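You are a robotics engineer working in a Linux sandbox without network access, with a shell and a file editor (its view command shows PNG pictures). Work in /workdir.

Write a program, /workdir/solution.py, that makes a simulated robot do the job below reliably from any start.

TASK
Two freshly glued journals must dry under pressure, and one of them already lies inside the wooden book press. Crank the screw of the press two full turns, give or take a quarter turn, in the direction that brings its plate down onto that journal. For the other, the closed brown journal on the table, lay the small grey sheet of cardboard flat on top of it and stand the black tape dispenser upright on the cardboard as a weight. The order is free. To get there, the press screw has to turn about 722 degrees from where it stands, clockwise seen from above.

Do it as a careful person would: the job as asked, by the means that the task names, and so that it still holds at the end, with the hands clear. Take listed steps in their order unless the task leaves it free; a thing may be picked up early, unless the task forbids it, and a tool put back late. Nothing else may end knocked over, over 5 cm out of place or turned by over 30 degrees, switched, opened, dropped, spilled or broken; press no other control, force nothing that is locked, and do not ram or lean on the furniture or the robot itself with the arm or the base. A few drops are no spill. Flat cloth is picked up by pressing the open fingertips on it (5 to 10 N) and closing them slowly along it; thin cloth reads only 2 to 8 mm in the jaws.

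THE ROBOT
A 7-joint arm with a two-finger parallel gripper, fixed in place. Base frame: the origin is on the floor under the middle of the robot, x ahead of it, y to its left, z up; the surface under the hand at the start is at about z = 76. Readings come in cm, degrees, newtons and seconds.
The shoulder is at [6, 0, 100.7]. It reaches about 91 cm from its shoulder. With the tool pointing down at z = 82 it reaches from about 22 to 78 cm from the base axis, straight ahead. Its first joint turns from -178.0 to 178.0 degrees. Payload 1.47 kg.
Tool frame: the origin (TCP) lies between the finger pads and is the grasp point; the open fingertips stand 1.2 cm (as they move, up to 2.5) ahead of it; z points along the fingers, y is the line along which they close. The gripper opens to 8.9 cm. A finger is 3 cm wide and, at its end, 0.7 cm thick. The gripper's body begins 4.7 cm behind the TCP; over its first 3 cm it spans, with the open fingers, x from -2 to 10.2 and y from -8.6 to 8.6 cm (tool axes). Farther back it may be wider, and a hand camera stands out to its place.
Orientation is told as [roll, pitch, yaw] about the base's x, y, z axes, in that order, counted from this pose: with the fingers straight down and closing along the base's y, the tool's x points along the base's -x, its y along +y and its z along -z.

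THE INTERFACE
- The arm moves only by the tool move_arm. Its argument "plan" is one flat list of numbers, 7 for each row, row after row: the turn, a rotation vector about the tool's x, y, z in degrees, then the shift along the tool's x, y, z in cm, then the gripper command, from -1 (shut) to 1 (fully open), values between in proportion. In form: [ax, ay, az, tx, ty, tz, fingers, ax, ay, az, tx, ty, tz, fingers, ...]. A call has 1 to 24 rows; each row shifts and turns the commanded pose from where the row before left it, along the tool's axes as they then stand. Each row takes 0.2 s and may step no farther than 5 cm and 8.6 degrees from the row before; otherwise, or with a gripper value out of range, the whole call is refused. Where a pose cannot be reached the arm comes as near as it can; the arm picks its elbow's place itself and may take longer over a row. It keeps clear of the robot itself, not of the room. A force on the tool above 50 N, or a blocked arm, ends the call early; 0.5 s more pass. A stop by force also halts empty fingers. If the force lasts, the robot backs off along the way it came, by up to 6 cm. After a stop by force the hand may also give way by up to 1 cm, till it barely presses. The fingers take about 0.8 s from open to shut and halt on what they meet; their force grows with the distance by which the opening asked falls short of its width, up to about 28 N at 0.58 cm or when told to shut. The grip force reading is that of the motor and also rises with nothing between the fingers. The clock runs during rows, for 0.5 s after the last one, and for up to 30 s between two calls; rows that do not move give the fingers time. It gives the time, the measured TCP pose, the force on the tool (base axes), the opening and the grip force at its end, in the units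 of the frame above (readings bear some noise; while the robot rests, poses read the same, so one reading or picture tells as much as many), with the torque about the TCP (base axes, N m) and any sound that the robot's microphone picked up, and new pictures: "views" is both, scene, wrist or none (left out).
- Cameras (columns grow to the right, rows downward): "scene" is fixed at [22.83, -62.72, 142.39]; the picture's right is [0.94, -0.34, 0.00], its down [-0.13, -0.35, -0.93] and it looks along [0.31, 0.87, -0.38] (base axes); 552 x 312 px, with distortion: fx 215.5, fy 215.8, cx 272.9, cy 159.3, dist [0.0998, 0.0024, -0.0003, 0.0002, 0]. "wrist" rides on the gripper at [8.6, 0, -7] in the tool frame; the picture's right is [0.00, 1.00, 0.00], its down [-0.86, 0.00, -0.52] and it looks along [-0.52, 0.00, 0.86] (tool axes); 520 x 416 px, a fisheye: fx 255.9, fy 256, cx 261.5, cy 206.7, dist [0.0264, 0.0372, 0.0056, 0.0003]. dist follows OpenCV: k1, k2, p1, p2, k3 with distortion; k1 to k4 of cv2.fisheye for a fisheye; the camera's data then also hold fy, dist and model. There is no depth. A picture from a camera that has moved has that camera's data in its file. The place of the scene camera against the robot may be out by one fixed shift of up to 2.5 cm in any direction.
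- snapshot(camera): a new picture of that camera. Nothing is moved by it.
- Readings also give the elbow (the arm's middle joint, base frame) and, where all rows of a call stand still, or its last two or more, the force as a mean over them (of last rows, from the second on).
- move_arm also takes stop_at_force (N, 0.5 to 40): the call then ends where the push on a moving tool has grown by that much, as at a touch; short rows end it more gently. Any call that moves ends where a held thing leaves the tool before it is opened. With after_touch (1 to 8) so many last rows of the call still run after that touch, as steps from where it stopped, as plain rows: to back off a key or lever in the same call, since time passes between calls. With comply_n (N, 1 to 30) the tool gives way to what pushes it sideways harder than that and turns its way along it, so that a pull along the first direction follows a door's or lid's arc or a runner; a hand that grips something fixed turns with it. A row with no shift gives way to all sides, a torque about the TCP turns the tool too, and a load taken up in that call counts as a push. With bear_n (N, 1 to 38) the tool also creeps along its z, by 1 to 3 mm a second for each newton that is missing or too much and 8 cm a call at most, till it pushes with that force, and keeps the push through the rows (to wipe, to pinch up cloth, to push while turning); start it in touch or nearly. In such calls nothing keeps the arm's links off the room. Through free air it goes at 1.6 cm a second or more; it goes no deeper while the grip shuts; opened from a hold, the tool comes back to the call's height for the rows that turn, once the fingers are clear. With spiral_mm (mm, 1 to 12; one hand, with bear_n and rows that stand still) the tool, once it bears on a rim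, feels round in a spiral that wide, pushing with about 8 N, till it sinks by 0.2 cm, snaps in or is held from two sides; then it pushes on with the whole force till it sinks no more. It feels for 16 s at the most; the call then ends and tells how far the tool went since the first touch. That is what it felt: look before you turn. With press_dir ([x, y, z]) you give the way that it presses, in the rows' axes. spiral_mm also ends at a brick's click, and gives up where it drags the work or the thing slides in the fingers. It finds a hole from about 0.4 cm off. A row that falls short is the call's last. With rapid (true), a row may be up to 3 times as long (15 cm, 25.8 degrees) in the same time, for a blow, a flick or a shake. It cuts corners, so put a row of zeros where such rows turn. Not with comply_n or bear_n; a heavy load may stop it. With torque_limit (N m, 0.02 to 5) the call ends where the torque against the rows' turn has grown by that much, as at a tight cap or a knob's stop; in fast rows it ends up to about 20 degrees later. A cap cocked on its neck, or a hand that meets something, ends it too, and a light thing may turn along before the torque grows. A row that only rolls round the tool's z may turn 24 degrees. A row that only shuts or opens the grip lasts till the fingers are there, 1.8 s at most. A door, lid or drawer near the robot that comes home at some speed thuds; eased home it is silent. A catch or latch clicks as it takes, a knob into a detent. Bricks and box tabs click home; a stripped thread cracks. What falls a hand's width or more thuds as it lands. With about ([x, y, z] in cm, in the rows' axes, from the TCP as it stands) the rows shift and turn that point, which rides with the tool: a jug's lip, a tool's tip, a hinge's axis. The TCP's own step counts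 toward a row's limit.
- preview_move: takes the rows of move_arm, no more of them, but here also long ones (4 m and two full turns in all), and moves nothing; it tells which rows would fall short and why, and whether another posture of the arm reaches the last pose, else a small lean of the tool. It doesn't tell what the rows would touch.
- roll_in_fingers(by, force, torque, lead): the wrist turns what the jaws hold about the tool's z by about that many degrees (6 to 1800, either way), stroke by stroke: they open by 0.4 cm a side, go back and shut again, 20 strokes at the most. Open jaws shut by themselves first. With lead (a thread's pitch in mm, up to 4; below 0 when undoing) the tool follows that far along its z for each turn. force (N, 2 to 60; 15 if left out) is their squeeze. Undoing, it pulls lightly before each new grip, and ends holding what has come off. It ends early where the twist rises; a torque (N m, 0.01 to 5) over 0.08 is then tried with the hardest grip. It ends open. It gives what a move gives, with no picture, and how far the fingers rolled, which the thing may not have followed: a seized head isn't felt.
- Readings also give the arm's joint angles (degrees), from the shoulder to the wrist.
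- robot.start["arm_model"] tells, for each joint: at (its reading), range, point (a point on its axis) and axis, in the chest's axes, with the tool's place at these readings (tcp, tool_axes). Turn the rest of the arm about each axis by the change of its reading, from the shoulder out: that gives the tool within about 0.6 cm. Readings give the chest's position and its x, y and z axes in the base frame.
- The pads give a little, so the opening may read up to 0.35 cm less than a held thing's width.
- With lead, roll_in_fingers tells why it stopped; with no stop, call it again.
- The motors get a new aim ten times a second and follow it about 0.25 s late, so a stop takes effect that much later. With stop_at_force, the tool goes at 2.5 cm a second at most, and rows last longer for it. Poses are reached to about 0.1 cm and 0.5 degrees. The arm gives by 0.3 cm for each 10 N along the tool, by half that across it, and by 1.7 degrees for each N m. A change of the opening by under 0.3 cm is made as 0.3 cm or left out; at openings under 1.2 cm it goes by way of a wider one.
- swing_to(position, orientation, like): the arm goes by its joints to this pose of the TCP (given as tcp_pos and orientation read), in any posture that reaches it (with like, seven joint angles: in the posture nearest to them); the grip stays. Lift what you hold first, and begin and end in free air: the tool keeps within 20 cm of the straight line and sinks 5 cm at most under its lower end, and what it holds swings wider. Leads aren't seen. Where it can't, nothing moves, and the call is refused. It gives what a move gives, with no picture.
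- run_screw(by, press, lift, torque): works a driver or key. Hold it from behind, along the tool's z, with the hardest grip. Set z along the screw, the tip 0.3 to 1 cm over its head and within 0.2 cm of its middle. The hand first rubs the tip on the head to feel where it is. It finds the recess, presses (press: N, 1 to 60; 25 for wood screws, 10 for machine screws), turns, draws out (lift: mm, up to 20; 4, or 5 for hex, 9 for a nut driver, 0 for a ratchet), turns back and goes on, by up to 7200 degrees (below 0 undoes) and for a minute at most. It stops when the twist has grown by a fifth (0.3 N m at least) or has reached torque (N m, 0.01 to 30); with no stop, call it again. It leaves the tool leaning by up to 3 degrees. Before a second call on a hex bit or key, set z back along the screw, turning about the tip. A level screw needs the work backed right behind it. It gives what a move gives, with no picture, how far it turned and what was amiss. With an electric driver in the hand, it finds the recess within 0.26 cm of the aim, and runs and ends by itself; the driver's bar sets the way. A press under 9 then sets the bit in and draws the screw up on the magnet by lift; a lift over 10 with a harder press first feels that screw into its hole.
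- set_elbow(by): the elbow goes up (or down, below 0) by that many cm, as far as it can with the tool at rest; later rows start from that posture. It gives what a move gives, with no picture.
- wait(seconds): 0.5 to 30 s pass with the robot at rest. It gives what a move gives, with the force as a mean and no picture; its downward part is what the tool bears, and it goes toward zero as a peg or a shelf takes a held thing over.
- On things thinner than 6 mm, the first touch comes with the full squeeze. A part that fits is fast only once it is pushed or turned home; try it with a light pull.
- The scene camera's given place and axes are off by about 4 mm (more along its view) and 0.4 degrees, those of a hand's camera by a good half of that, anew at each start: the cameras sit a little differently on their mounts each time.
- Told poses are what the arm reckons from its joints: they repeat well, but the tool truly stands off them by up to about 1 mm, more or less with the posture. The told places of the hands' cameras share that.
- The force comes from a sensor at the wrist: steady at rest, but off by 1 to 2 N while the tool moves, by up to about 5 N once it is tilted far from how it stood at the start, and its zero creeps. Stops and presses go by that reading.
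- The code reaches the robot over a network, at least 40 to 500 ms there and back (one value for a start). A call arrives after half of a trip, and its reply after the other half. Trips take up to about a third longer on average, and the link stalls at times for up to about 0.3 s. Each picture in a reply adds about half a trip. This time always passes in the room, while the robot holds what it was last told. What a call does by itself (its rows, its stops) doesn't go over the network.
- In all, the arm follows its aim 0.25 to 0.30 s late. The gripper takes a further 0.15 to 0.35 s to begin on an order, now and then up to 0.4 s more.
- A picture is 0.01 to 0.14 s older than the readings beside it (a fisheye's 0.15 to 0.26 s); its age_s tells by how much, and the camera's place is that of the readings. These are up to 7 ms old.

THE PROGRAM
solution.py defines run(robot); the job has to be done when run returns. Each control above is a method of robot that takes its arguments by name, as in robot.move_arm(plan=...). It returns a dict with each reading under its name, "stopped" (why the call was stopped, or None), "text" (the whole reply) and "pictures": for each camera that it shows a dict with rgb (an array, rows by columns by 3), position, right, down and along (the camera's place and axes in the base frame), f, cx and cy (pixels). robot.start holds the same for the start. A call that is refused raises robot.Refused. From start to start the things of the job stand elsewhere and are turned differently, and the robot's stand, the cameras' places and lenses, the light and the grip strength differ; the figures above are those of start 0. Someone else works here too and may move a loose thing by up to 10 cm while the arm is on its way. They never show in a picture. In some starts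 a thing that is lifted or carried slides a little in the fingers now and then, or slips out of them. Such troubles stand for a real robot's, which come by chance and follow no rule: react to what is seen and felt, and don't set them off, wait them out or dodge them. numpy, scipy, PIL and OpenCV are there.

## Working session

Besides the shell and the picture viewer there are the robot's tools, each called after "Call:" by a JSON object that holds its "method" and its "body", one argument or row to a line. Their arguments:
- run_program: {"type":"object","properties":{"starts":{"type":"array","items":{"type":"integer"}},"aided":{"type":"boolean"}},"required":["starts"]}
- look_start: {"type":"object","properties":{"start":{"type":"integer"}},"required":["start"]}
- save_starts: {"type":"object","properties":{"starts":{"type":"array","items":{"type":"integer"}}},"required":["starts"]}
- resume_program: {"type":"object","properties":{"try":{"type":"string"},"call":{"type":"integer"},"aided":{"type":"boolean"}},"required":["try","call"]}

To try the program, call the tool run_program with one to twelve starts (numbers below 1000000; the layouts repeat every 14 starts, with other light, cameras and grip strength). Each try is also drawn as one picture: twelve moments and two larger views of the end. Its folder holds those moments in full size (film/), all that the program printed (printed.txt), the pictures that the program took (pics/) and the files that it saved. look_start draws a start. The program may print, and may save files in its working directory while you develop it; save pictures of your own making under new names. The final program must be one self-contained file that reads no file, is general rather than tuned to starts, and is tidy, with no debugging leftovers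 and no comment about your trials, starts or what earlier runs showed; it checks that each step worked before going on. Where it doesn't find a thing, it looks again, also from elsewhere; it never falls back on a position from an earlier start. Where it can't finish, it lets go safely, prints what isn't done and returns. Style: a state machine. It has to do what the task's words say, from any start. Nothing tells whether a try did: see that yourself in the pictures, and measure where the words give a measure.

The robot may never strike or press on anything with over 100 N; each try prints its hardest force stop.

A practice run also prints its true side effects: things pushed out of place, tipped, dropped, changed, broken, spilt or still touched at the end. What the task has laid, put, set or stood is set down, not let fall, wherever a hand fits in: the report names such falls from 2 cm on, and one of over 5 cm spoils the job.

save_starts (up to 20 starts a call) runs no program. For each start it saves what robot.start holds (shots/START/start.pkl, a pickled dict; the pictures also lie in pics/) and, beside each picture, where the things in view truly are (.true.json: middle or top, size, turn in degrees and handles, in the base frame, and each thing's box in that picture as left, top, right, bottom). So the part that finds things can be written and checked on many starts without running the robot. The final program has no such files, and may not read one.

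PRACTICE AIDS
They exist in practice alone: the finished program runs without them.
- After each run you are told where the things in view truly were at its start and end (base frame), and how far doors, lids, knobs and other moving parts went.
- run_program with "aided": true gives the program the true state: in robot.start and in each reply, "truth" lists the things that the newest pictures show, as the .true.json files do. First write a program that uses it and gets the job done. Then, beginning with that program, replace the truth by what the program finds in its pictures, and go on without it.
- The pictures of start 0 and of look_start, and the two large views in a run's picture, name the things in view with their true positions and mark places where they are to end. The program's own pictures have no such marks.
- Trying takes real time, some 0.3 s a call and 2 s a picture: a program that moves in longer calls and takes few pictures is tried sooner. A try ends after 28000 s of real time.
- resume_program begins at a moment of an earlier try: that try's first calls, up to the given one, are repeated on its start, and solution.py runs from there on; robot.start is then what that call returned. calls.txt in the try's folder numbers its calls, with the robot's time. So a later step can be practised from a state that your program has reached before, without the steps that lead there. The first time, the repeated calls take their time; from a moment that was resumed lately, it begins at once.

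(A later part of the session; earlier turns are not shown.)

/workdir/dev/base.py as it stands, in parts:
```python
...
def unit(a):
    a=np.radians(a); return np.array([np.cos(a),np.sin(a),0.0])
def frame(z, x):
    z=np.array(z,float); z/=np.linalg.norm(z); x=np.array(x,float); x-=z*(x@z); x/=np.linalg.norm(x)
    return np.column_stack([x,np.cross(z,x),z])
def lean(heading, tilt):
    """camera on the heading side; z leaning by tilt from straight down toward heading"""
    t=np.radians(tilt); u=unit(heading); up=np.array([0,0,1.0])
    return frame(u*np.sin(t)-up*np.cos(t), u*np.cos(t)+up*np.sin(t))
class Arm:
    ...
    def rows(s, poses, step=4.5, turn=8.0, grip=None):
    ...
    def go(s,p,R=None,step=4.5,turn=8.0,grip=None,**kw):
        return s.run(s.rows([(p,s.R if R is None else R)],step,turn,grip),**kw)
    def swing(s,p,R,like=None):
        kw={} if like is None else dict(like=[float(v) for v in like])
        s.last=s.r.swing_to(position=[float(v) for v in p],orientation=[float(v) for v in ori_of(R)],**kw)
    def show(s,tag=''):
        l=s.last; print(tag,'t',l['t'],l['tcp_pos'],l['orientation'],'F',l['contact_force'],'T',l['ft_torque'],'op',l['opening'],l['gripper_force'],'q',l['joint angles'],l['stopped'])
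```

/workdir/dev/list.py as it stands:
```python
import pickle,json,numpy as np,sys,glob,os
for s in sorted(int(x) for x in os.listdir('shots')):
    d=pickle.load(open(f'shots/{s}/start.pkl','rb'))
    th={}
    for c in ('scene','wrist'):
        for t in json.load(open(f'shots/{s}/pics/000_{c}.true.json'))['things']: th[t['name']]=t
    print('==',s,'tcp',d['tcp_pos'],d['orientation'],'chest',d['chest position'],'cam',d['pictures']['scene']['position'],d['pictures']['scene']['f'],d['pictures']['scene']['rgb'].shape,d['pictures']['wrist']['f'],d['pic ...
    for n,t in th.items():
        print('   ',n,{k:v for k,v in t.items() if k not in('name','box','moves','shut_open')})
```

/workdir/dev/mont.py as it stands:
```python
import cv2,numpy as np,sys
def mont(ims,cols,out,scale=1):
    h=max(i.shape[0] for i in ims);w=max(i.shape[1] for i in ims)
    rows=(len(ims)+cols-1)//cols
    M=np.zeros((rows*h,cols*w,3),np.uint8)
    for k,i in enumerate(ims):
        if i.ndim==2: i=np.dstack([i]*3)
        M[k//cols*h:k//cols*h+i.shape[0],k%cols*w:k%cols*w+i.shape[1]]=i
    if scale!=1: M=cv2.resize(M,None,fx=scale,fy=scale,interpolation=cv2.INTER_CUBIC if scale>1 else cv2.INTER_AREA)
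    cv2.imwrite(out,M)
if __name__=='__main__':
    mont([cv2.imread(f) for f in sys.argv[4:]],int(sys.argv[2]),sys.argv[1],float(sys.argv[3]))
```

```bash
cd /workdir; ls runs/002_start0 runs/002_start0/*/; head -c 2500 runs/002_start0/printed.txt; python3 dev/mont.py pics/w_b.png 3 1 runs/002_start0/pics/*wrist.png
```

```text
runs/002_start0:
calls.txt
film
film.png
pics
printed.txt
solution.py

runs/002_start0/film/:
00_0s.png
01_6s.png
02_8s.png
03_8s.png
04_11s.png
05_12s.png
06_18s.png
07_19s.png
08_23s.png
09_23s.png
10_27s.png
11_27s.png

runs/002_start0/pics/:
000_scene.json
000_scene.png
000_wrist.json
000_wrist.png
002_wrist.json
002_wrist.png
003_scene.json
003_scene.png
003_wrist.json
003_wrist.png
004_scene.json
004_scene.png
004_wrist.json
004_wrist.png
005_scene.json
005_scene.png
005_wrist.json
005_wrist.png
006_scene.json
006_scene.png
006_wrist.json
006_wrist.png
008_scene.json
008_scene.png
008_wrist.json
008_wrist.png
009_scene.json
009_scene.png
009_wrist.json
009_wrist.png
010_scene.json
010_scene.png
010_wrist.json
010_wrist.png
011_scene.json
011_scene.png
011_wrist.json
011_wrist.png
 t 3.7 [45.04, -0.03, 122.03] [0.0, 0.0, 179.8] F [0.0, -0.2, -0.4] T [0.02, 0.01, 0.01] op 8.88 0.0 q [-1.2, -9.6, 0.9, 84.9, 0.2, 104.7, 0.0] None
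t: 3.7
tcp_pos: [45.04, -0.03, 122.03]
orientation: [0.0, 0.0, 179.8]
contact_force: [0.0, -0.2, -0.4]
ft_torque: [0.02, 0.01, 0.01]
opening: 8.88
gripper_force: 0.0
joint angles: [-1.2, -9.6, 0.9, 84.9, 0.2, 104.7, 0.0]
elbow: [6.3, 0.08, 130.51]
chest position: [0.02, -0.0, 100.71]
chest axes: [[1.0, 0.0, 0.0], [0.0, 1.0, 0.0], [0.0, 0.0, 1.0]]
dict_keys(['stopped', 'text', 'taken', 'truth', 'pictures'])
taken
 t 5.6 [59.88, 0.04, 121.92] [0.0, 30.0, -179.8] F [0.2, -0.1, -0.6] T [0.01, 0.0, 0.0] op 8.88 0.0 q [-1.0, -8.2, 0.9, 95.9, 0.2, 62.3, -0.3] None
t: 5.6
tcp_pos: [59.88, 0.04, 121.92]
orientation: [0.0, 30.0, -179.8]
contact_force: [0.2, -0.1, -0.6]
ft_torque: [0.01, 0.0, 0.0]
opening: 8.88
gripper_force: 0.0
joint angles: [-1.0, -8.2, 0.9, 95.9, 0.2, 62.3, -0.3]
elbow: [6.98, 0.1, 130.4]
joints allow a turn about the tool's z of: [180.0, -170.0]
chest position: [0.03, -0.0, 100.71]
chest axes: [[1.0, 0.0, -0.0001], [0.0, 1.0, 0.0], [0.0001, 0.0, 1.0]]
 t 7.8 [71.99, 0.04, 120.24] [-0.1, 30.8, -179.9] F [0.4, -0.1, -0.2] T [0.0, 0.04, 0.01] op 8.88 0.1 q [-0.8, 16.1, 1.1, 69.8, -0.2, 63.2, 0.0] None
 t 11.0 [62.17, 5.08, 109.78] [0.3, 70.1, -179.9] F [0.5, 0.2, -0.2] T [0.0, 0.01, -0.03] op 8.88 0.0 q [-64.7, -19.4, 61.0, 142.5, -22.9, -26.7, 35.0] None
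 t 12.3 [67.98, 8.95, 107.03] [0.2, 70.0, -179.9] F [0.6, 0.2, -0.1] T [-0.01, 0.02, -0.04] op 8.88 0.1 q [-98.7, -23.8, 99.0, 131.8, -14.6, -27.6, 35.5] None
 t 15.3 [55.1, 4.92, 114.96] [-0.2, 30.3, 180.0] F [0.6, -0.1, -0.4] T [0.01, 0.06, 0.01] op 8.88 0.0 q [-10.4, -19.9, 14.5, 118.1, 3.6, 51.0, 3.0] None
 t 18.0 [39.87, 3.35, 100.05] [-0.4, -0.3, -106.0] F [-0.5, -0.4, -0.1] T [0.07, -0.06, 0.01] op 8.88 0.1 q [2.8, -26.2, 2.5, 136.3, 1.0, 70.3, -69.3] None
 t 19.4 [40.05, 3.43, 89.98] [-0.1, 0.1, -106.1] F [-0.3, -0.3, -0.5] T [0.03, -0.02, 0.01] op 8.88 0.1 q [3.2, -19.7, 2.5, 148.4, 1.2, 51.4, -69.1] None
 t 22.7 [40.04, 3.42, 89.98] [-0.1, 0.1, 164.1] F [0.1, -0.2, -0.1] T [0.03, 0.03, 0.02] op 8.88 0.0 q [-9.9, -20.6, 15.3, 148.5, 6.9, 51.4, 16.1] None
 t 26.6 [29.85, 45.06, 104.95] [0.2, 0.2, 179.9] F [0.0, -0.3, 0.0] T [0.04, 0.0, 0.01] op 0.0 22.2 q [12.0, 10.0, 55.0, 96.0, -8.6, 78.4, 68.4] None
{'stopped': None, 'text': 'would fall short: row 1 (row 1: the arm is stretched; short by 36.1 cm and 0.0 degrees; no clear posture reaches the
```

View /workdir/pics/w_b.png

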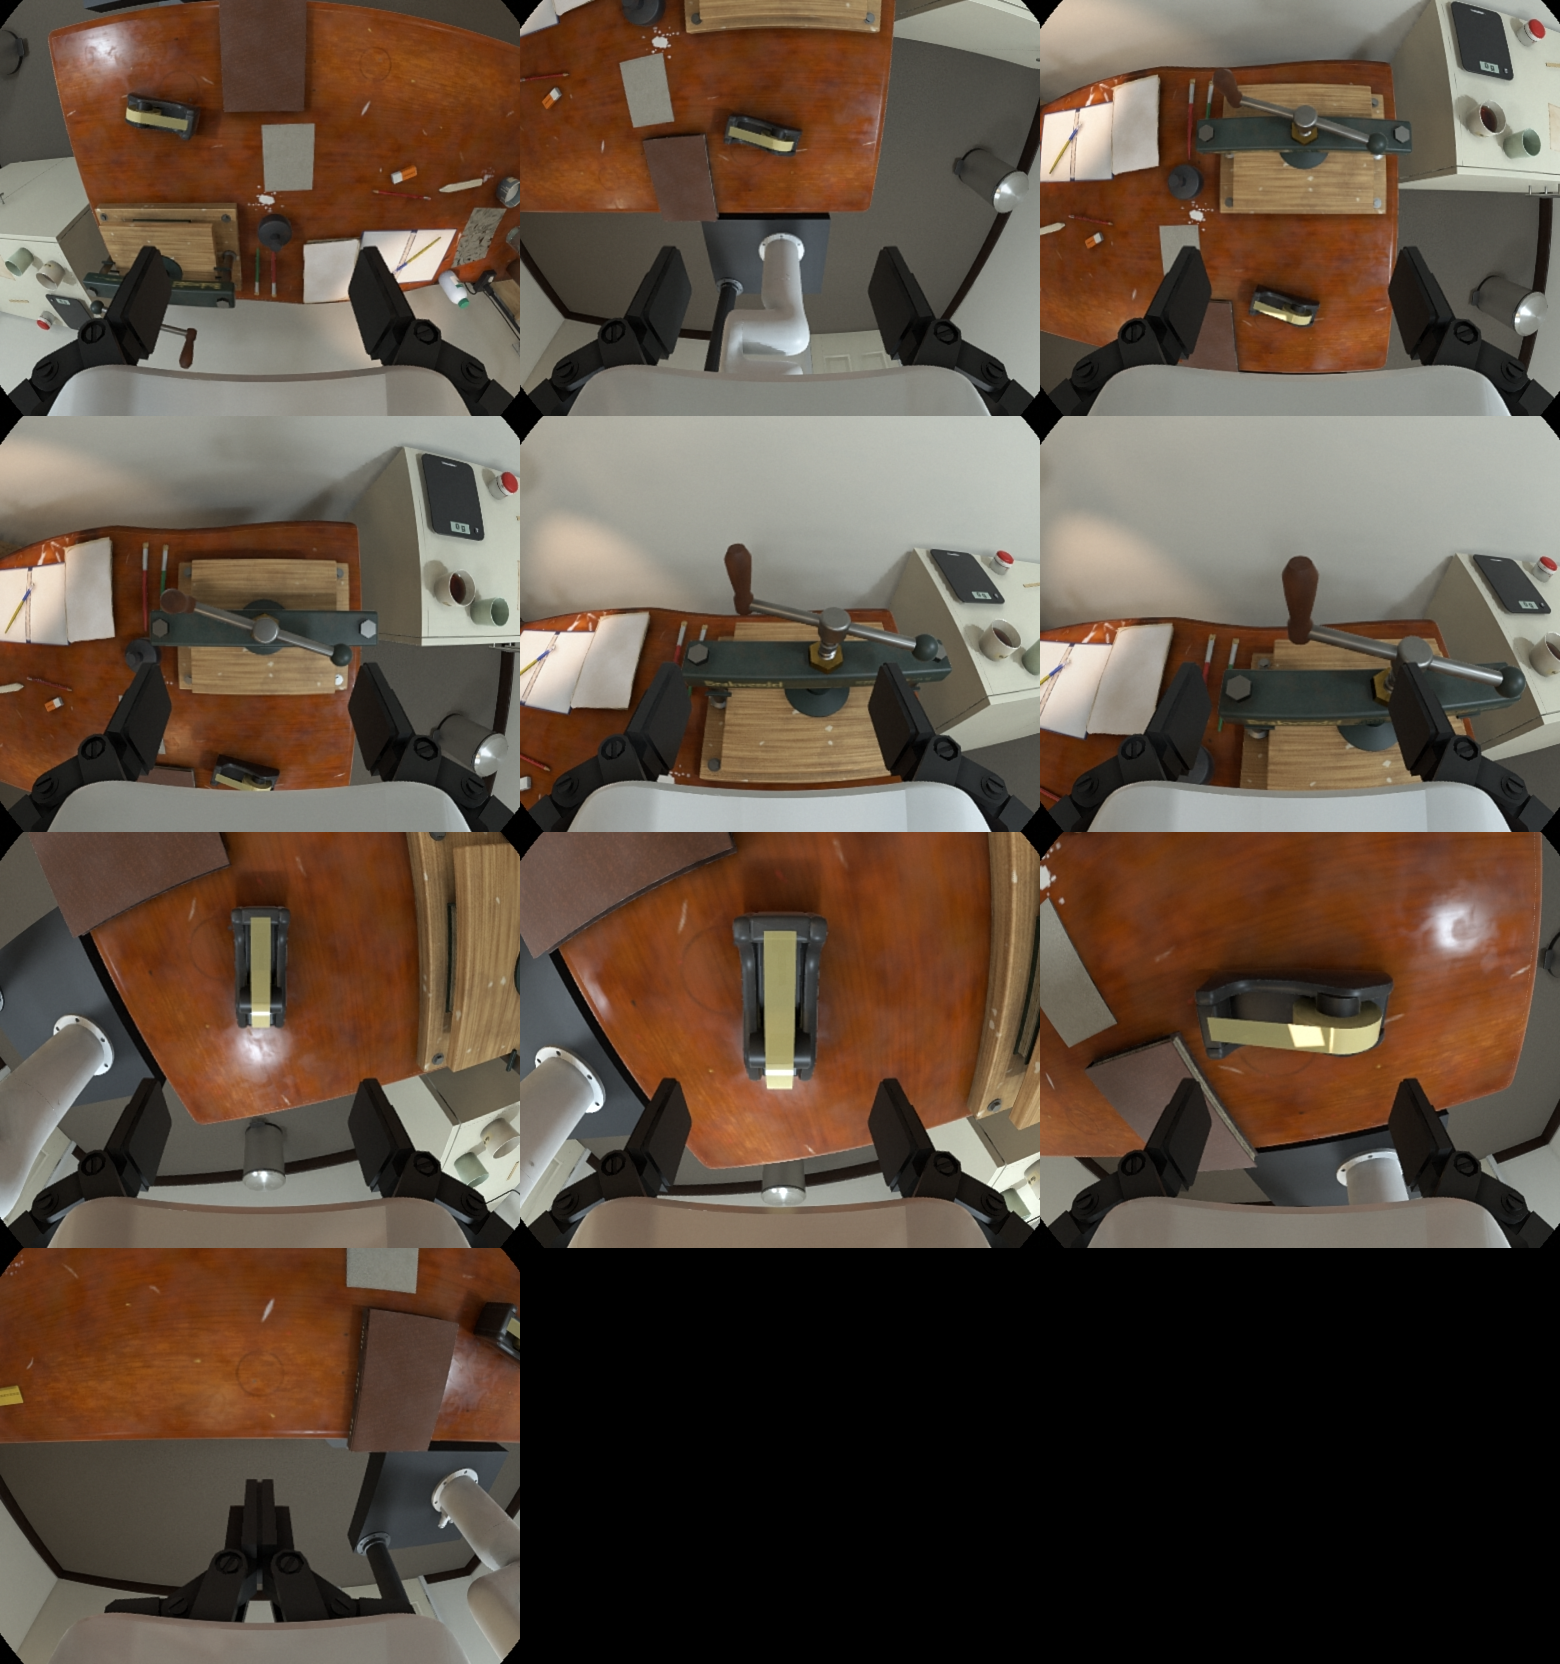

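View /workdir/runs/002_start0/film.png

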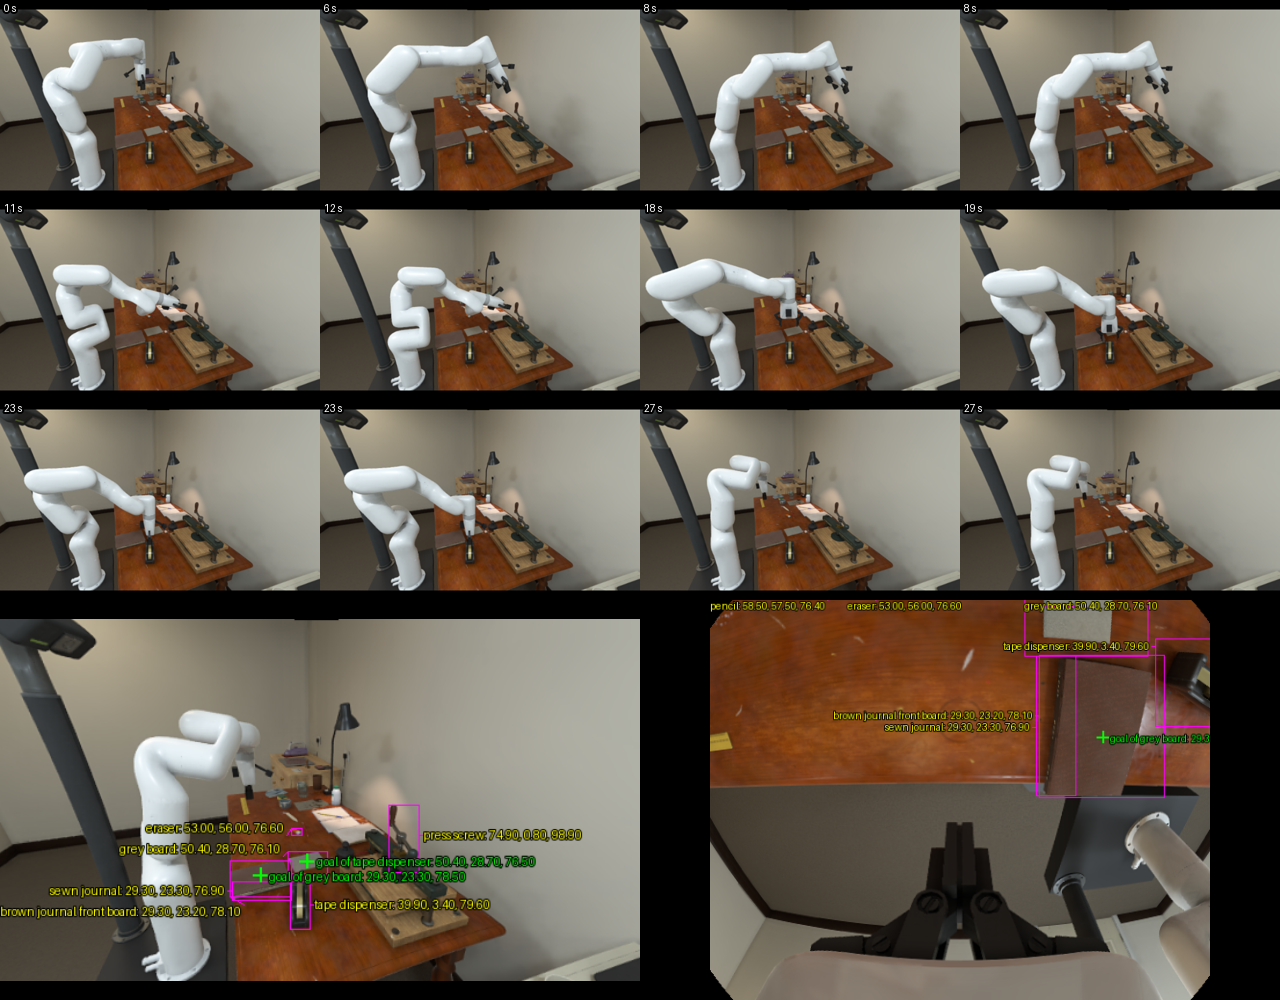

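```bash
cd /workdir; cat > dev/cam.py <<'E'
import numpy as np, cv2, json
def load(path):
    d=json.load(open(path+'.json'))
    for k in('position','right','down','along','dist'): d[k]=np.array(d[k],float)
    d['rgb']=cv2.imread(path+'.png')[:,:,::-1].copy(); return d
def project(c,P):
    P=np.asarray(P,float)-c['position']
    x,y,z=P@c['right'],P@c['down'],P@c['along']
    k=c['dist']
    if c['model']=='fisheye':
        r=np.hypot(x,y)+1e-9; t=np.arctan2(r,z); t2=t*t
        s=t*(1+t2*(k[0]+t2*(k[1]+t2*(k[2]+t2*k[3]))))/r
        u,v=x*s,y*s
    else:
        x=x/z;y=y/z;r2=x*x+y*y;s=1+r2*(k[0]+r2*(k[1]+r2*k[4]))
        u=x*s+2*k[2]*x*y+k[3]*(r2+2*x*x); v=y*s+k[2]*(r2+2*y*y)+2*k[3]*x*y
    return np.stack([c['cx']+c['f']*u,c['cy']+c['fy']*v],-1)
def plane(c,o,ax,ay,w,h,res):
    a=np.arange(-w/2,w/2,res);b=np.arange(-h/2,h/2,res)
    P=np.array(o,float)+a[None,:,None]*np.array(ax,float)+b[:,None,None]*np.array(ay,float)
    uv=project(c,P).astype(np.float32)
    return cv2.remap(c['rgb'],uv[...,0],uv[...,1],cv2.INTER_CUBIC)[:,:,::-1].copy()
def grid(im,res,step=1,big=5):
    h,w=im.shape[:2];o=im.copy()
    for k in range(-100,100):
        col=(0,255,0) if k==0 else (255,255,0) if k%big==0 else (200,200,200)
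        x=int(round(w/2+k*step/res));y=int(round(h/2+k*step/res))
        cv2.line(o,(x,0),(x,h),col,1);cv2.line(o,(0,y),(w,y),col,1)
    return cv2.addWeighted(im,.7,o,.3,0)
E
cat > dev/t.py <<'E'
import sys; sys.path.insert(0,'dev')
from cam import *; from mont import mont
p='runs/002_start0/pics/'
ims=[]
ims.append(grid(plane(load(p+'006_wrist'),[77.6,9,104],[0,-1,0],[0,0,-1],14,14,.03),.03))
ims.append(grid(plane(load(p+'004_wrist'),[74.5,-.5,100],[0,-1,0],[-1,0,0],42,42,.09),.09,5,1))
ims.append(grid(plane(load(p+'011_wrist'),[20,40,76],[0,-1,0],[-1,0,0],28,28,.06),.06))
u=np.array([np.cos(np.radians(74)),np.sin(np.radians(74)),0]);v=np.array([-u[1],u[0],0])
g=lambda i:(255*(i/255.)**.6).astype(np.uint8)
ims.append(grid(g(plane(load(p+'009_wrist'),[39.9,3.4,81],-v,-u,21,21,.045)),.045))
ims.append(grid(g(plane(load(p+'010_wrist'),np.array([39.9,3.4,81])-2.6*v,-u,[0,0,-1],21,21,.045)),.045))
ims.append(grid(plane(load(p+'002_wrist'),[20,10,76],[0,-1,0],[-1,0,0],112,112,.24),.24,10,1))
mont(ims,3,'pics/m.png')
E
python3 dev/t.py
```

```text
(no output)
```

View /workdir/pics/m.png

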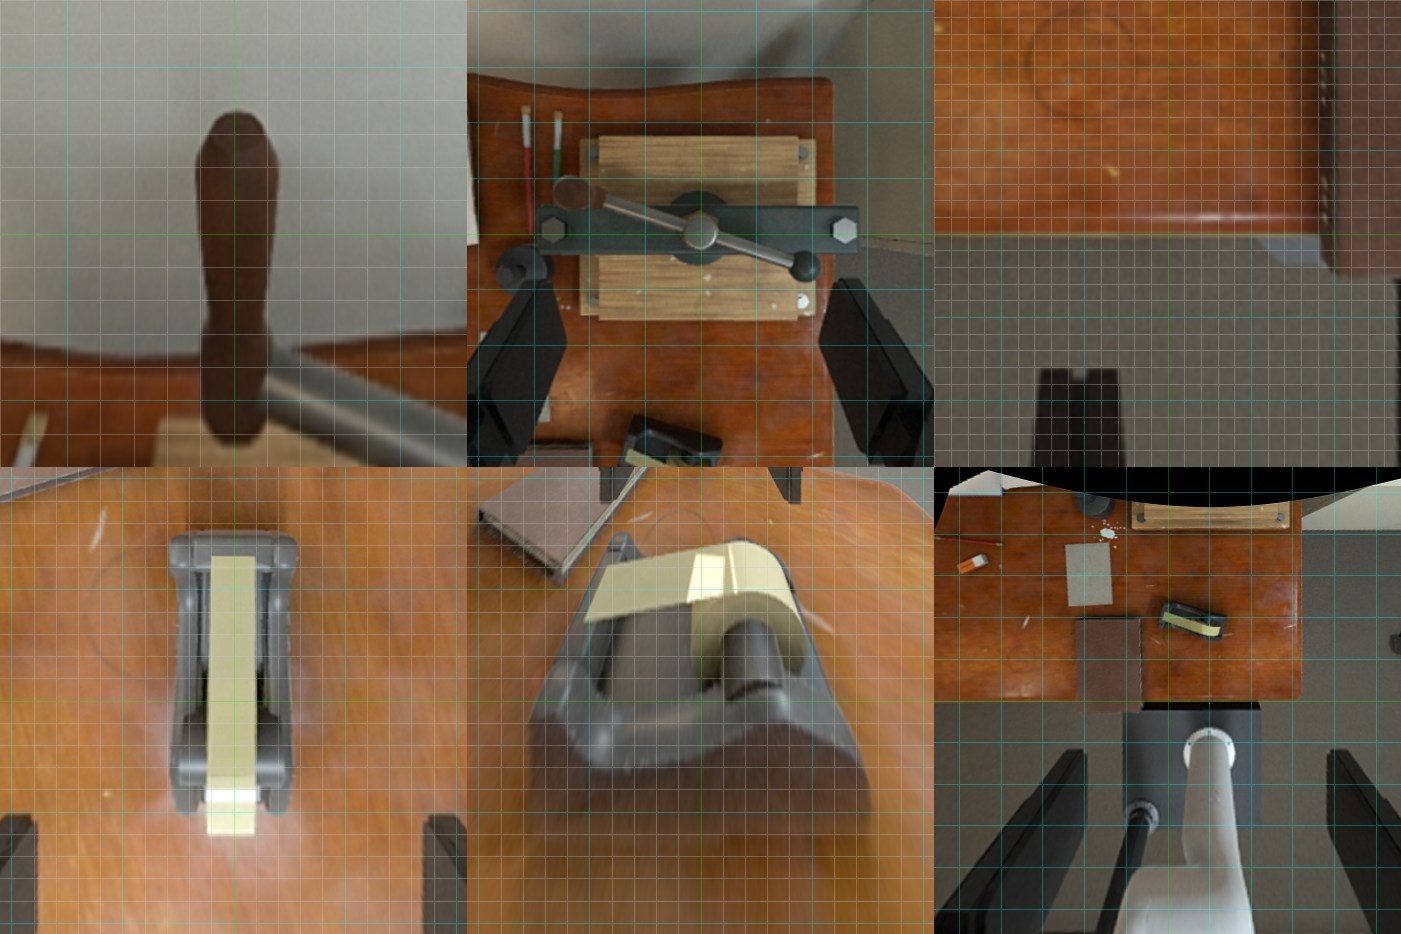

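```bash
cd /workdir; cat dev/base.py > solution.py; cat >> solution.py <<'E'
def T(r,n): 
    for t in r['truth']:
        if t['name']==n: return t
def run(robot):
    a=Arm(robot)
    s=T(robot.start,'press screw'); piv=np.array(s['pivot']); h=np.array(s['handles'][0])
    a.swing([60,piv[1],122],lean(0,30),like=[0,-10,0,90,0,62,0])
    phi0=np.degrees(np.arctan2(h[1]-piv[1],h[0]-piv[0])); out=np.degrees(np.arctan2(piv[1],piv[0]-6))
    def pos(phi): return piv+10*unit(phi)+[0,0,5.2-0.8*(phi0-phi)/360]
    phi=phi0; end=phi0-722
    first=True
    while phi>end+.1:
        k=np.ceil((phi-out-90)/180-1e-6); mid=out+180*k
        head=lambda f: out+(f-mid)/2
        R=lean(head(phi),55)
        if first:
            a.go(pos(phi)+[0,0,8],R); first=False
        a.go(pos(phi),R,grip=0.1)
        a.go(pos(phi),R,grip=2.8/8.9*2-1)
        stop=max(end,mid-90)
        fs=np.linspace(phi,stop,int(np.ceil((phi-stop)/7.6))+1)[1:]
        for part in np.array_split(fs,4):
            if len(part)==0: continue
            a.run(a.rows([(pos(f),lean(head(f),55)) for f in part]),views='wrist')
            s=T(a.last,'press screw')
            print(round(phi0-part[-1]),s and s['now']-1278,a.last['t'],np.round(a.p-pos(part[-1]),1),a.last['contact_force'],a.last['opening'],np.round(a.last['joint angles']))
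        phi=stop
    a.go(a.p,grip=1)
    a.go(a.p+[0,0,10],views='both')
E
```

```text
(no output)
```

Call:
{"method": "run_program", "body": {
  "starts": [9],
  "aided": true
}}

```text
start 9: the program ran to its end; ended at 74 s after 32 calls; force stops 0; side effects: none; picture: runs/003_start9/film.png
truly, at the start (base frame, cm): press screw middle [79.9, -9.2, 98.9], turned to 1278.0 degrees (shut 0.0, open 2925.0); grey board middle [56.9, 20.1, 76.1], turned 6.0 degrees; sewn journal middle [48.0, -1.0, 76.9], turned -90.0 degrees; tape dispenser middle [36.0, -20.4, 79.6], turned 1.0 degrees
truly, at the end (base frame, cm): press screw middle [79.5, -9.1, 97.4], turned to 1978.0 degrees (shut 0.0, open 2925.0); grey board middle [56.9, 20.1, 76.1], turned 6.0 degrees; sewn journal middle [48.0, -1.0, 76.9], turned -90.0 degrees; tape dispenser middle [36.0, -20.4, 79.6], turned 1.0 degrees; press platen middle [79.5, -10.5, 82.3], slid to 4.4 (shut 0.0, open 6.5); tea brush middle [88.4, 12.0, 76.4], turned -1.0 degrees; iron weight middle [72.8, 16.2, 79.9], turned -90.0 degrees; gesso brush middle [88.4, 16.5, 76.4], turned 2.0 degrees
truly, parts that move: press screw turns from 0 (shut) to 2925 (open) degrees: 1278 at the start, 1278 to 1978 on the way, 1978 at the end; press platen slides from 0 (shut) to 65 (open) mm: 28.4 at the start, 28.4 to 44 on the way, 44 at the end; fifth signature turns from 0 (shut) to 175 (open) degrees: -0 at the start, -0 to -0 on the way, -0 at the end; fourth signature turns from 0 (shut) to 175 (open) degrees: -0 at the start, -0 to -0 on the way, -0 at the end; brown journal front board turns from 0 (shut) to 175 (open) degrees: -0 at the start, -0 to -0 on the way, -0 at the end; third signature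 turns from 0 (shut) to 175 (open) degrees: -0 at the start, -0 to -0 on the way, -0 at the end; second signature turns from 0 (shut) to 175 (open) degrees: -0 at the start, -0 to -0 on the way, -0 at the end
44 43.299999999999955 11.4 [0. 0. 0.] [0.2, 0.8, 0.0] 2.8 [  3.  44. -13.  65.  51.  24. -50.]
89 88.5 13.4 [0.  0.1 0. ] [0.1, 0.3, -0.3] 2.8 [ 11.  51. -33.  61.  41.  20. -17.]
133 132.4000000000001 15.4 [-0.  -0.1 -0. ] [0.4, 1.2, 0.4] 2.8 [ 25.  54. -58.  72.  36.  22.  10.]
170 168.70000000000005 17.2 [-0.  0.  0.] [0.8, 1.2, 0.0] 2.8 [ 39.  59. -76.  83.  32.  30.  31.]
215 213.20000000000005 23.9 [-0.1 -0.2  0. ] [-1.3, -1.6, 0.6] 2.83 [-24.  14.   6. 105.  67.  26. -86.]
260 260.79999999999995 26.6 [0.1 0.2 0. ] [-0.1, -0.7, 0.2] 2.8 [ 11.   8. -14. 122.  35.  -5. -30.]
305 304.5 29.6 [-0.1 -0.1 -0.1] [0.2, -0.1, 0.3] 2.8 [ 67.  42. -76. 110.  26.  12.  22.]
350 348.70000000000005 32.4 [-0.1  0.   0. ] [-0.5, -0.6, -0.1] 2.83 [ 50.  66. -79.  69.  24.  48.  52.]
395 393.9000000000001 39.1 [ 0. -0. -0.] [0.7, 1.3, 0.3] 2.83 [ -7.  41.   4.  70.  39.  21. -50.]
440 439.4000000000001 41.2 [-0.1 -0.   0. ] [0.6, 0.3, 0.8] 2.83 [  4.  48. -19.  63.  31.  16. -18.]
485 483.79999999999995 43.2 [ 0.  0. -0.] [0.5, 0.2, 0.4] 2.83 [ 18.  50. -45.  71.  26.  17.  11.]
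530 528.3 45.3 [0. 0. 0.] [1.2, 1.0, 0.2] 2.83 [ 38.  55. -70.  85.  21.  26.  38.]
575 573.9000000000001 52.1 [ 0.  -0.1 -0. ] [-0.4, -1.7, 0.4] 2.76 [-52.  18.  39. 106.  56.  20. -81.]
620 620.5999999999999 54.9 [-0.   0.1 -0. ] [0.5, -0.3, 0.5] 2.76 [  4.   8.  -8. 123.  29.  -6. -26.]
665 663.2 57.0 [-0.  -0.2  0.1] [-0.8, -2.8, -0.3] 2.8 [ 67.  43. -75. 110.  27.  11.  22.]
710 698.5999999999999 59.5 [-0.7 -0.9 -0.2] [-23.5, -8.7, -0.7] 3.33 [ 51.  67. -80.  72.  24.  46.  52.]
716 699.0 67.3 [-0.2  1.3 -0.4] [-10.7, 17.9, -2.9] 3.36 [-23.  34.  24.  83.  45.  29. -74.]
STOP stopped in row 1: the arm was blocked (hand on something outside); the commanded pose is now the measured one
722 700.0 69.5 [-0.6  1.6 -0.3] [-4.5, 1.3, 1.5] 3.04 [-21.  34.  24.  83.  45.  26. -72.]
```

```bash
cd /workdir
cat dev/base.py > solution.py; cat >> solution.py <<'E'
def T(r,n): 
    for t in r['truth']:
        if t['name']==n: return t
def side(heading,pitch,s=1):
    u=unit(heading); t=np.radians(pitch)
    return frame(u*np.cos(t)-np.array([0,0,np.sin(t)]), s*unit(heading+90))
def G(w): return w/8.9*2-1
def run(robot):
    a=Arm(robot)
    def B(tag):
        a.show(tag); b=T(a.last,'grey board'); print('    board',b and (b['centre'],b['yaw'],b['tilt'],b['foot_top_z']))
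    b=T(robot.start,'grey board'); j=T(robot.start,'sewn journal'); edge=T(robot.start,'press screw')['pivot'][0]-54.5
    c=np.array(b['centre'])
    a.swing([c[0],c[1],100],lean(90,0),like=[35,0,0,100,0,80,-55])
    h=b['yaw']+180
    a.go(c+[0,0,3],lean(h,0),views='both'); B('above')
    a.go(c+[0,0,0.5],step=.2,stop_at_force=3); B('touch')
    def drag(p,h):
        a.go([p[0],p[1],a.p[2]],lean(h,0),step=1.5,turn=6,bear_n=6,views='both'); B('drag')
    drag([46,41],h); drag([36,47],0); drag([edge+2.25,50],0)
    a.go(a.p+[0,0,10],views='both'); B('up')
    a.go(a.p+[0,0,10])
    R=side(0,0)
    a.swing([edge-8,50,92],R); B('swing')
    a.go([edge-8,50,76.1],R,grip=G(3),views='both'); B('pre')
    b=T(a.last,'grey board'); c=np.array(b['centre'])
    a.go([edge-3.3,c[1],76.1],R,step=1,views='both'); B('in')
    a.go(a.p,R,grip=-1,views='both'); B('shut')
    a.run([[0,0,0,0,0,0,-1]]*3,views='both'); B('shut')
    reach=c[0]+5.25-a.p[0]
    foot=np.array([c[0]+5.25,c[1],77.0])
    a.run(a.rows([(foot-reach*side(0,p)[:,2],side(0,p)) for p in np.linspace(0,45,8)]),views='both'); B('pitched')
    foot+=[10,0,2.5]
    a.run(a.rows([(foot-reach*side(h,45)[:,2],side(h,45)) for h in np.linspace(0,-89,13)]),views='both'); B('turned')
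    R=side(-89,45); foot=np.array(j['centre'])+5.25*unit(-89); foot[2]=79.5
    a.go(foot-reach*R[:,2],R,step=2.5,views='both'); B('over')
    foot[2]=78.5
    a.go(foot-reach*R[:,2],R,step=.3,views='both'); B('down')
    a.run([[0,0,0,0,0,0,G(1.5)]]*3,views='both'); a.grip=G(1.5); B('open')
E
```

```text
(no output)
```

Call:
{"method": "run_program", "body": {
  "starts": [0],
  "aided": true
}}

```text
start 0: the program ran to its end; ended at 41 s after 18 calls; force stops 0; side effects: board tipped; board is still touched; picture: runs/004_start0/film.png
truly, at the start (base frame, cm): press screw middle [74.9, 0.8, 98.9], turned to 1278.0 degrees (shut 0.0, open 2925.0); grey board middle [50.4, 28.7, 76.1], turned -87.0 degrees; sewn journal middle [29.3, 23.3, 76.9], turned -89.0 degrees; tape dispenser middle [39.9, 3.4, 79.6], turned -106.0 degrees; brown journal front board middle [29.3, 23.2, 78.1], turned to -0.0 degrees (shut 0.0, open 175.0)
truly, at the end (base frame, cm): press screw middle [74.9, 0.8, 98.9], turned to 1278.0 degrees (shut 0.0, open 2925.0); grey board middle [29.4, 21.7, 81.8], turned 95.0 degrees; sewn journal middle [29.3, 23.3, 76.9], turned -89.0 degrees; tape dispenser middle [39.9, 3.4, 79.6], turned -106.0 degrees; brown journal front board middle [29.3, 23.2, 78.1], turned to -0.0 degrees (shut 0.0, open 175.0); iron weight middle [67.8, 26.2, 79.9], turned -90.0 degrees; eraser middle [53.0, 56.0, 76.6], turned -65.0 degrees
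truly, parts that move: press screw turns from 0 (shut) to 2925 (open) degrees: 1278 at the start, 1278 to 1278 on the way, 1278 at the end; brown journal front board turns from 0 (shut) to 175 (open) degrees: -0 at the start, -0 to -0 on the way, -0 at the end; press platen slides from 0 (shut) to 65 (open) mm: 28.4 at the start, 28.4 to 28.4 on the way, 28.4 at the end; third signature turns from 0 (shut) to 175 (open) degrees: -0 at the start, -0 to -0 on the way, -0 at the end; second signature turns from 0 (shut) to 175 (open) degrees: -0 at the start, -0 to -0 on the way, -0 at the end; fifth signature turns from 0 (shut) to 175 (open) degrees: -0 at the start, -0 to -0 on the way, -0 at the end; fourth signature turns from 0 (shut) to 175 (open) degrees: -0 at the start, -0 to -0 on the way, -0 at the end
0.1, 6.8] T [0.04, 0.0, 0.1] op 8.92 0.1 q [80.0, 27.2, -8.2, 115.2, 6.0, 38.0, 68.3] None
    board ([21.8, 49.9, 76.1], -176.0, 0, [76.0, 76.2])
up t 18.3 [22.16, 49.82, 87.09] [0.0, 0.0, 179.6] F [0.0, -0.3, -0.2] T [0.04, 0.01, 0.02] op 8.88 0.1 q [80.2, 16.6, -8.8, 112.6, 3.2, 51.0, 70.1] None
    board ([21.8, 49.9, 76.1], -176.0, 0, [76.0, 76.2])
swing t 22.3 [12.0, 50.01, 91.98] [89.9, 0.1, -90.1] F [0.5, 0.0, 0.0] T [0.01, 0.01, 0.0] op 8.88 0.1 q [98.7, 39.4, 16.6, 103.7, -78.3, 111.1, 56.2] None
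    board ([21.8, 49.9, 76.1], -176.0, 0, [76.0, 76.2])
pre t 23.8 [12.05, 50.02, 76.14] [90.3, 0.0, -90.0] F [0.4, -0.8, -0.6] T [0.01, -0.05, 0.12] op 2.96 0.0 q [101.1, 62.6, 13.4, 91.7, -79.2, 108.3, 67.2] None
    board ([21.8, 49.9, 76.1], -176.0, 0, [76.0, 76.2])
in t 25.7 [16.66, 49.83, 76.06] [89.8, 0.1, -89.9] F [0.7, -0.6, 0.3] T [-0.01, 0.06, 0.09] op 2.96 0.2 q [97.2, 60.0, 11.5, 96.5, -81.9, 104.0, 68.2] None
    board ([21.8, 49.9, 76.1], -176.0, 0, [76.0, 76.2])
shut t 27.3 [16.69, 49.84, 76.12] [89.9, 0.1, -90.0] F [0.7, 0.1, 2.5] T [-0.03, -0.05, 0.04] op 0.24 24.7 q [97.2, 59.9, 11.5, 96.5, -81.9, 104.1, 68.2] None
    board ([21.8, 49.9, 76.1], -176.0, 0, [76.0, 76.3])
shut t 28.7 [16.69, 49.84, 76.12] [89.9, 0.1, -90.0] F [0.8, -0.3, 2.7] T [-0.03, -0.05, 0.08] op 0.24 24.3 q [97.2, 60.0, 11.5, 96.5, -81.9, 104.1, 68.2] None
    board ([21.8, 49.9, 76.1], -176.0, 0, [76.0, 76.3])
pitched t 31.1 [19.65, 49.96, 84.22] [44.9, -0.5, -89.9] F [-0.1, 0.3, -0.1] T [-0.02, 0.06, -0.01] op 0.24 24.6 q [69.1, 24.1, 24.0, 116.1, -63.7, 65.1, 42.5] None
    board ([23.2, 50.0, 80.6], -174.0, 45, [76.5, 84.8])
turned t 34.2 [32.63, 55.65, 86.87] [44.9, 0.3, -142.5] F [0.2, -1.2, 0.0] T [0.16, 0.05, 0.05] op 0.24 24.5 q [76.9, 75.6, 9.6, 19.8, -44.2, 114.2, 36.6] None
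    board ([34.9, 52.9, 83.3], 134.0, 45, [79.0, 87.5])
over t 37.7 [29.32, 25.36, 86.88] [45.3, 0.0, -178.8] F [0.1, -0.6, 0.0] T [0.1, 0.03, 0.0] op 0.24 24.8 q [48.0, 16.2, 14.7, 118.1, -23.3, 88.9, 72.0] None
    board ([29.5, 21.7, 83.3], 97.0, 45, [79.1, 87.4])
down t 39.4 [29.32, 25.5, 85.99] [44.8, 0.1, -179.3] F [0.8, 0.3, 2.9] T [-0.01, 0.09, 0.05] op 0.24 24.6 q [47.9, 17.1, 14.6, 118.3, -23.1, 87.5, 72.8] None
    board ([29.4, 21.9, 82.4], 97.0, 45, [78.2, 86.5])
open t 41.2 [29.26, 25.45, 85.8] [44.8, 0.0, -179.3] F [0.1, -0.7, 0.4] T [0.13, 0.03, 0.0] op 1.48 0.0 q [47.9, 17.1, 14.5, 118.5, -23.2, 87.2, 72.9] None
    board ([29.4, 21.7, 81.8], 95.0, 41, [78.2, 85.3])
```

```bash
cd /workdir; head -c 2600 runs/004_start0/printed.txt
```

```text
above t 4.3 [50.4, 28.65, 79.11] [-0.1, -0.4, -87.1] F [0.0, -0.2, -0.1] T [0.03, -0.02, 0.03] op 8.88 0.1 q [31.1, 25.4, 1.9, 114.3, -1.7, 40.6, -58.8] None
    board ([50.4, 28.7, 76.1], -87.0, 0, [76.0, 76.2])
STOP stopped in row 11: the force on the tool changed by as much as was asked; the commanded pose now lies on the row's line, as far along as the tool got
touch t 7.3 [50.45, 28.74, 77.49] [0.0, -0.3, -87.1] F [0.3, -0.2, 0.4] T [0.04, 0.02, 0.01] op 8.88 0.1 q [31.1, 27.4, 2.0, 114.4, -1.9, 38.5, -58.6] stopped in row 11: the force on the tool changed by as much as was asked; the commanded pose now lies on the row's line, as far along as the tool got
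    board ([50.4, 28.7, 76.1], -87.0, 0, [76.0, 76.2])
drag t 9.8 [46.11, 41.07, 77.46] [0.0, 0.2, -86.9] F [0.4, -2.5, 6.3] T [-0.02, -0.01, -0.02] op 8.92 0.2 q [41.5, 34.3, 4.7, 103.0, -3.7, 42.7, -45.0] None
    board ([46.2, 40.9, 76.1], -87.0, 0, [76.0, 76.2])
drag t 13.9 [35.95, 47.04, 77.46] [-0.1, 0.1, -179.7] F [0.8, -0.7, 6.4] T [-0.12, 0.0, 0.1] op 8.92 0.8 q [67.3, 32.1, -10.6, 107.3, 8.6, 41.2, 51.5] None
    board ([35.5, 46.8, 76.1], -175.0, 0, [76.0, 76.2])
drag t 16.8 [22.2, 50.15, 77.46] [0.0, 0.1, 179.7] F [1.7, 0.1, 6.8] T [0.04, 0.0, 0.1] op 8.92 0.1 q [80.0, 27.2, -8.2, 115.2, 6.0, 38.0, 68.3] None
    board ([21.8, 49.9, 76.1], -176.0, 0, [76.0, 76.2])
up t 18.3 [22.16, 49.82, 87.09] [0.0, 0.0, 179.6] F [0.0, -0.3, -0.2] T [0.04, 0.01, 0.02] op 8.88 0.1 q [80.2, 16.6, -8.8, 112.6, 3.2, 51.0, 70.1] None
    board ([21.8, 49.9, 76.1], -176.0, 0, [76.0, 76.2])
swing t 22.3 [12.0, 50.01, 91.98] [89.9, 0.1, -90.1] F [0.5, 0.0, 0.0] T [0.01, 0.01, 0.0] op 8.88 0.1 q [98.7, 39.4, 16.6, 103.7, -78.3, 111.1, 56.2] None
    board ([21.8, 49.9, 76.1], -176.0, 0, [76.0, 76.2])
pre t 23.8 [12.05, 50.02, 76.14] [90.3, 0.0, -90.0] F [0.4, -0.8, -0.6] T [0.01, -0.05, 0.12] op 2.96 0.0 q [101.1, 62.6, 13.4, 91.7, -79.2, 108.3, 67.2] None
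    board ([21.8, 49.9, 76.1], -176.0, 0, [76.0, 76.2])
in t 25.7 [16.66, 49.83, 76.06] [89.8, 0.1, -89.9] F [0.7, -0.6, 0.3] T [-0.01, 0.06, 0.09] op 2.96 0.2 q [97.2, 60.0, 11.5, 96.5, -81.9, 104.0, 68.2] None
    board ([21.8, 49.9, 76.1], -176.0, 0, [76.0, 76.2])
shut t 27.3 [16.69, 49.84, 76.12] [89.9, 0.1, -90.0] F [0.7, 0.1, 2.5] T [-0.03, -0.05, 0.04] op 0.24 24.7 q [97.2, 59.9, 11.5, 96.5, -81.9, 104.1, 68.2] None
    board ([21.8, 49.9, 76.1], -176.0, 0, [76.0, 76.3])
shut t 28.7 [16.69, 49.84, 76.12] [89.9, 0.1, -90.0] F [0.8, -0.3, 2.7] T [-0.03, -0.05, 0.08] op 0.24 24.3 q [97.2, 60.0, 11.5, 96.5, -81.9, 104.1, 68.2] None
    board ([21.8, 49.9,
```

View /workdir/runs/004_start0/film.png

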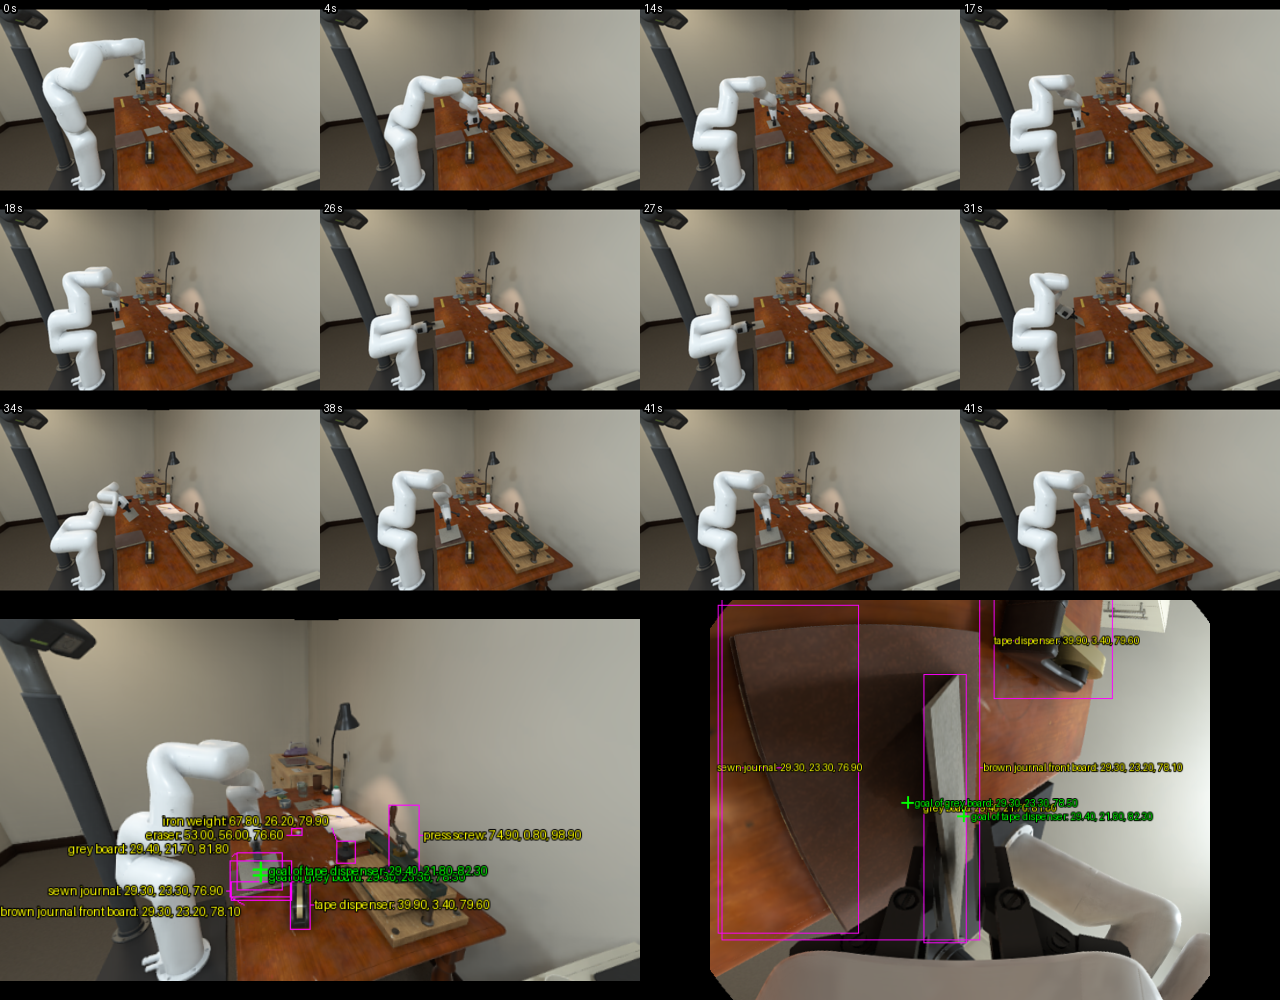

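```bash
cd /workdir; ls runs/004_start0/pics/*wrist.png | tr '\n' ' ' | sed 's/runs.004_start0.pics.//g'; python3 dev/mont.py pics/m.png 3 1 runs/004_start0/pics/{006,007,011,013,014,018}_wrist.png
```

```text
000_wrist.png 002_wrist.png 004_wrist.png 005_wrist.png 006_wrist.png 007_wrist.png 010_wrist.png 011_wrist.png 012_wrist.png 013_wrist.png 014_wrist.png 015_wrist.png 016_wrist.png 017_wrist.png 018_wrist.png 
```

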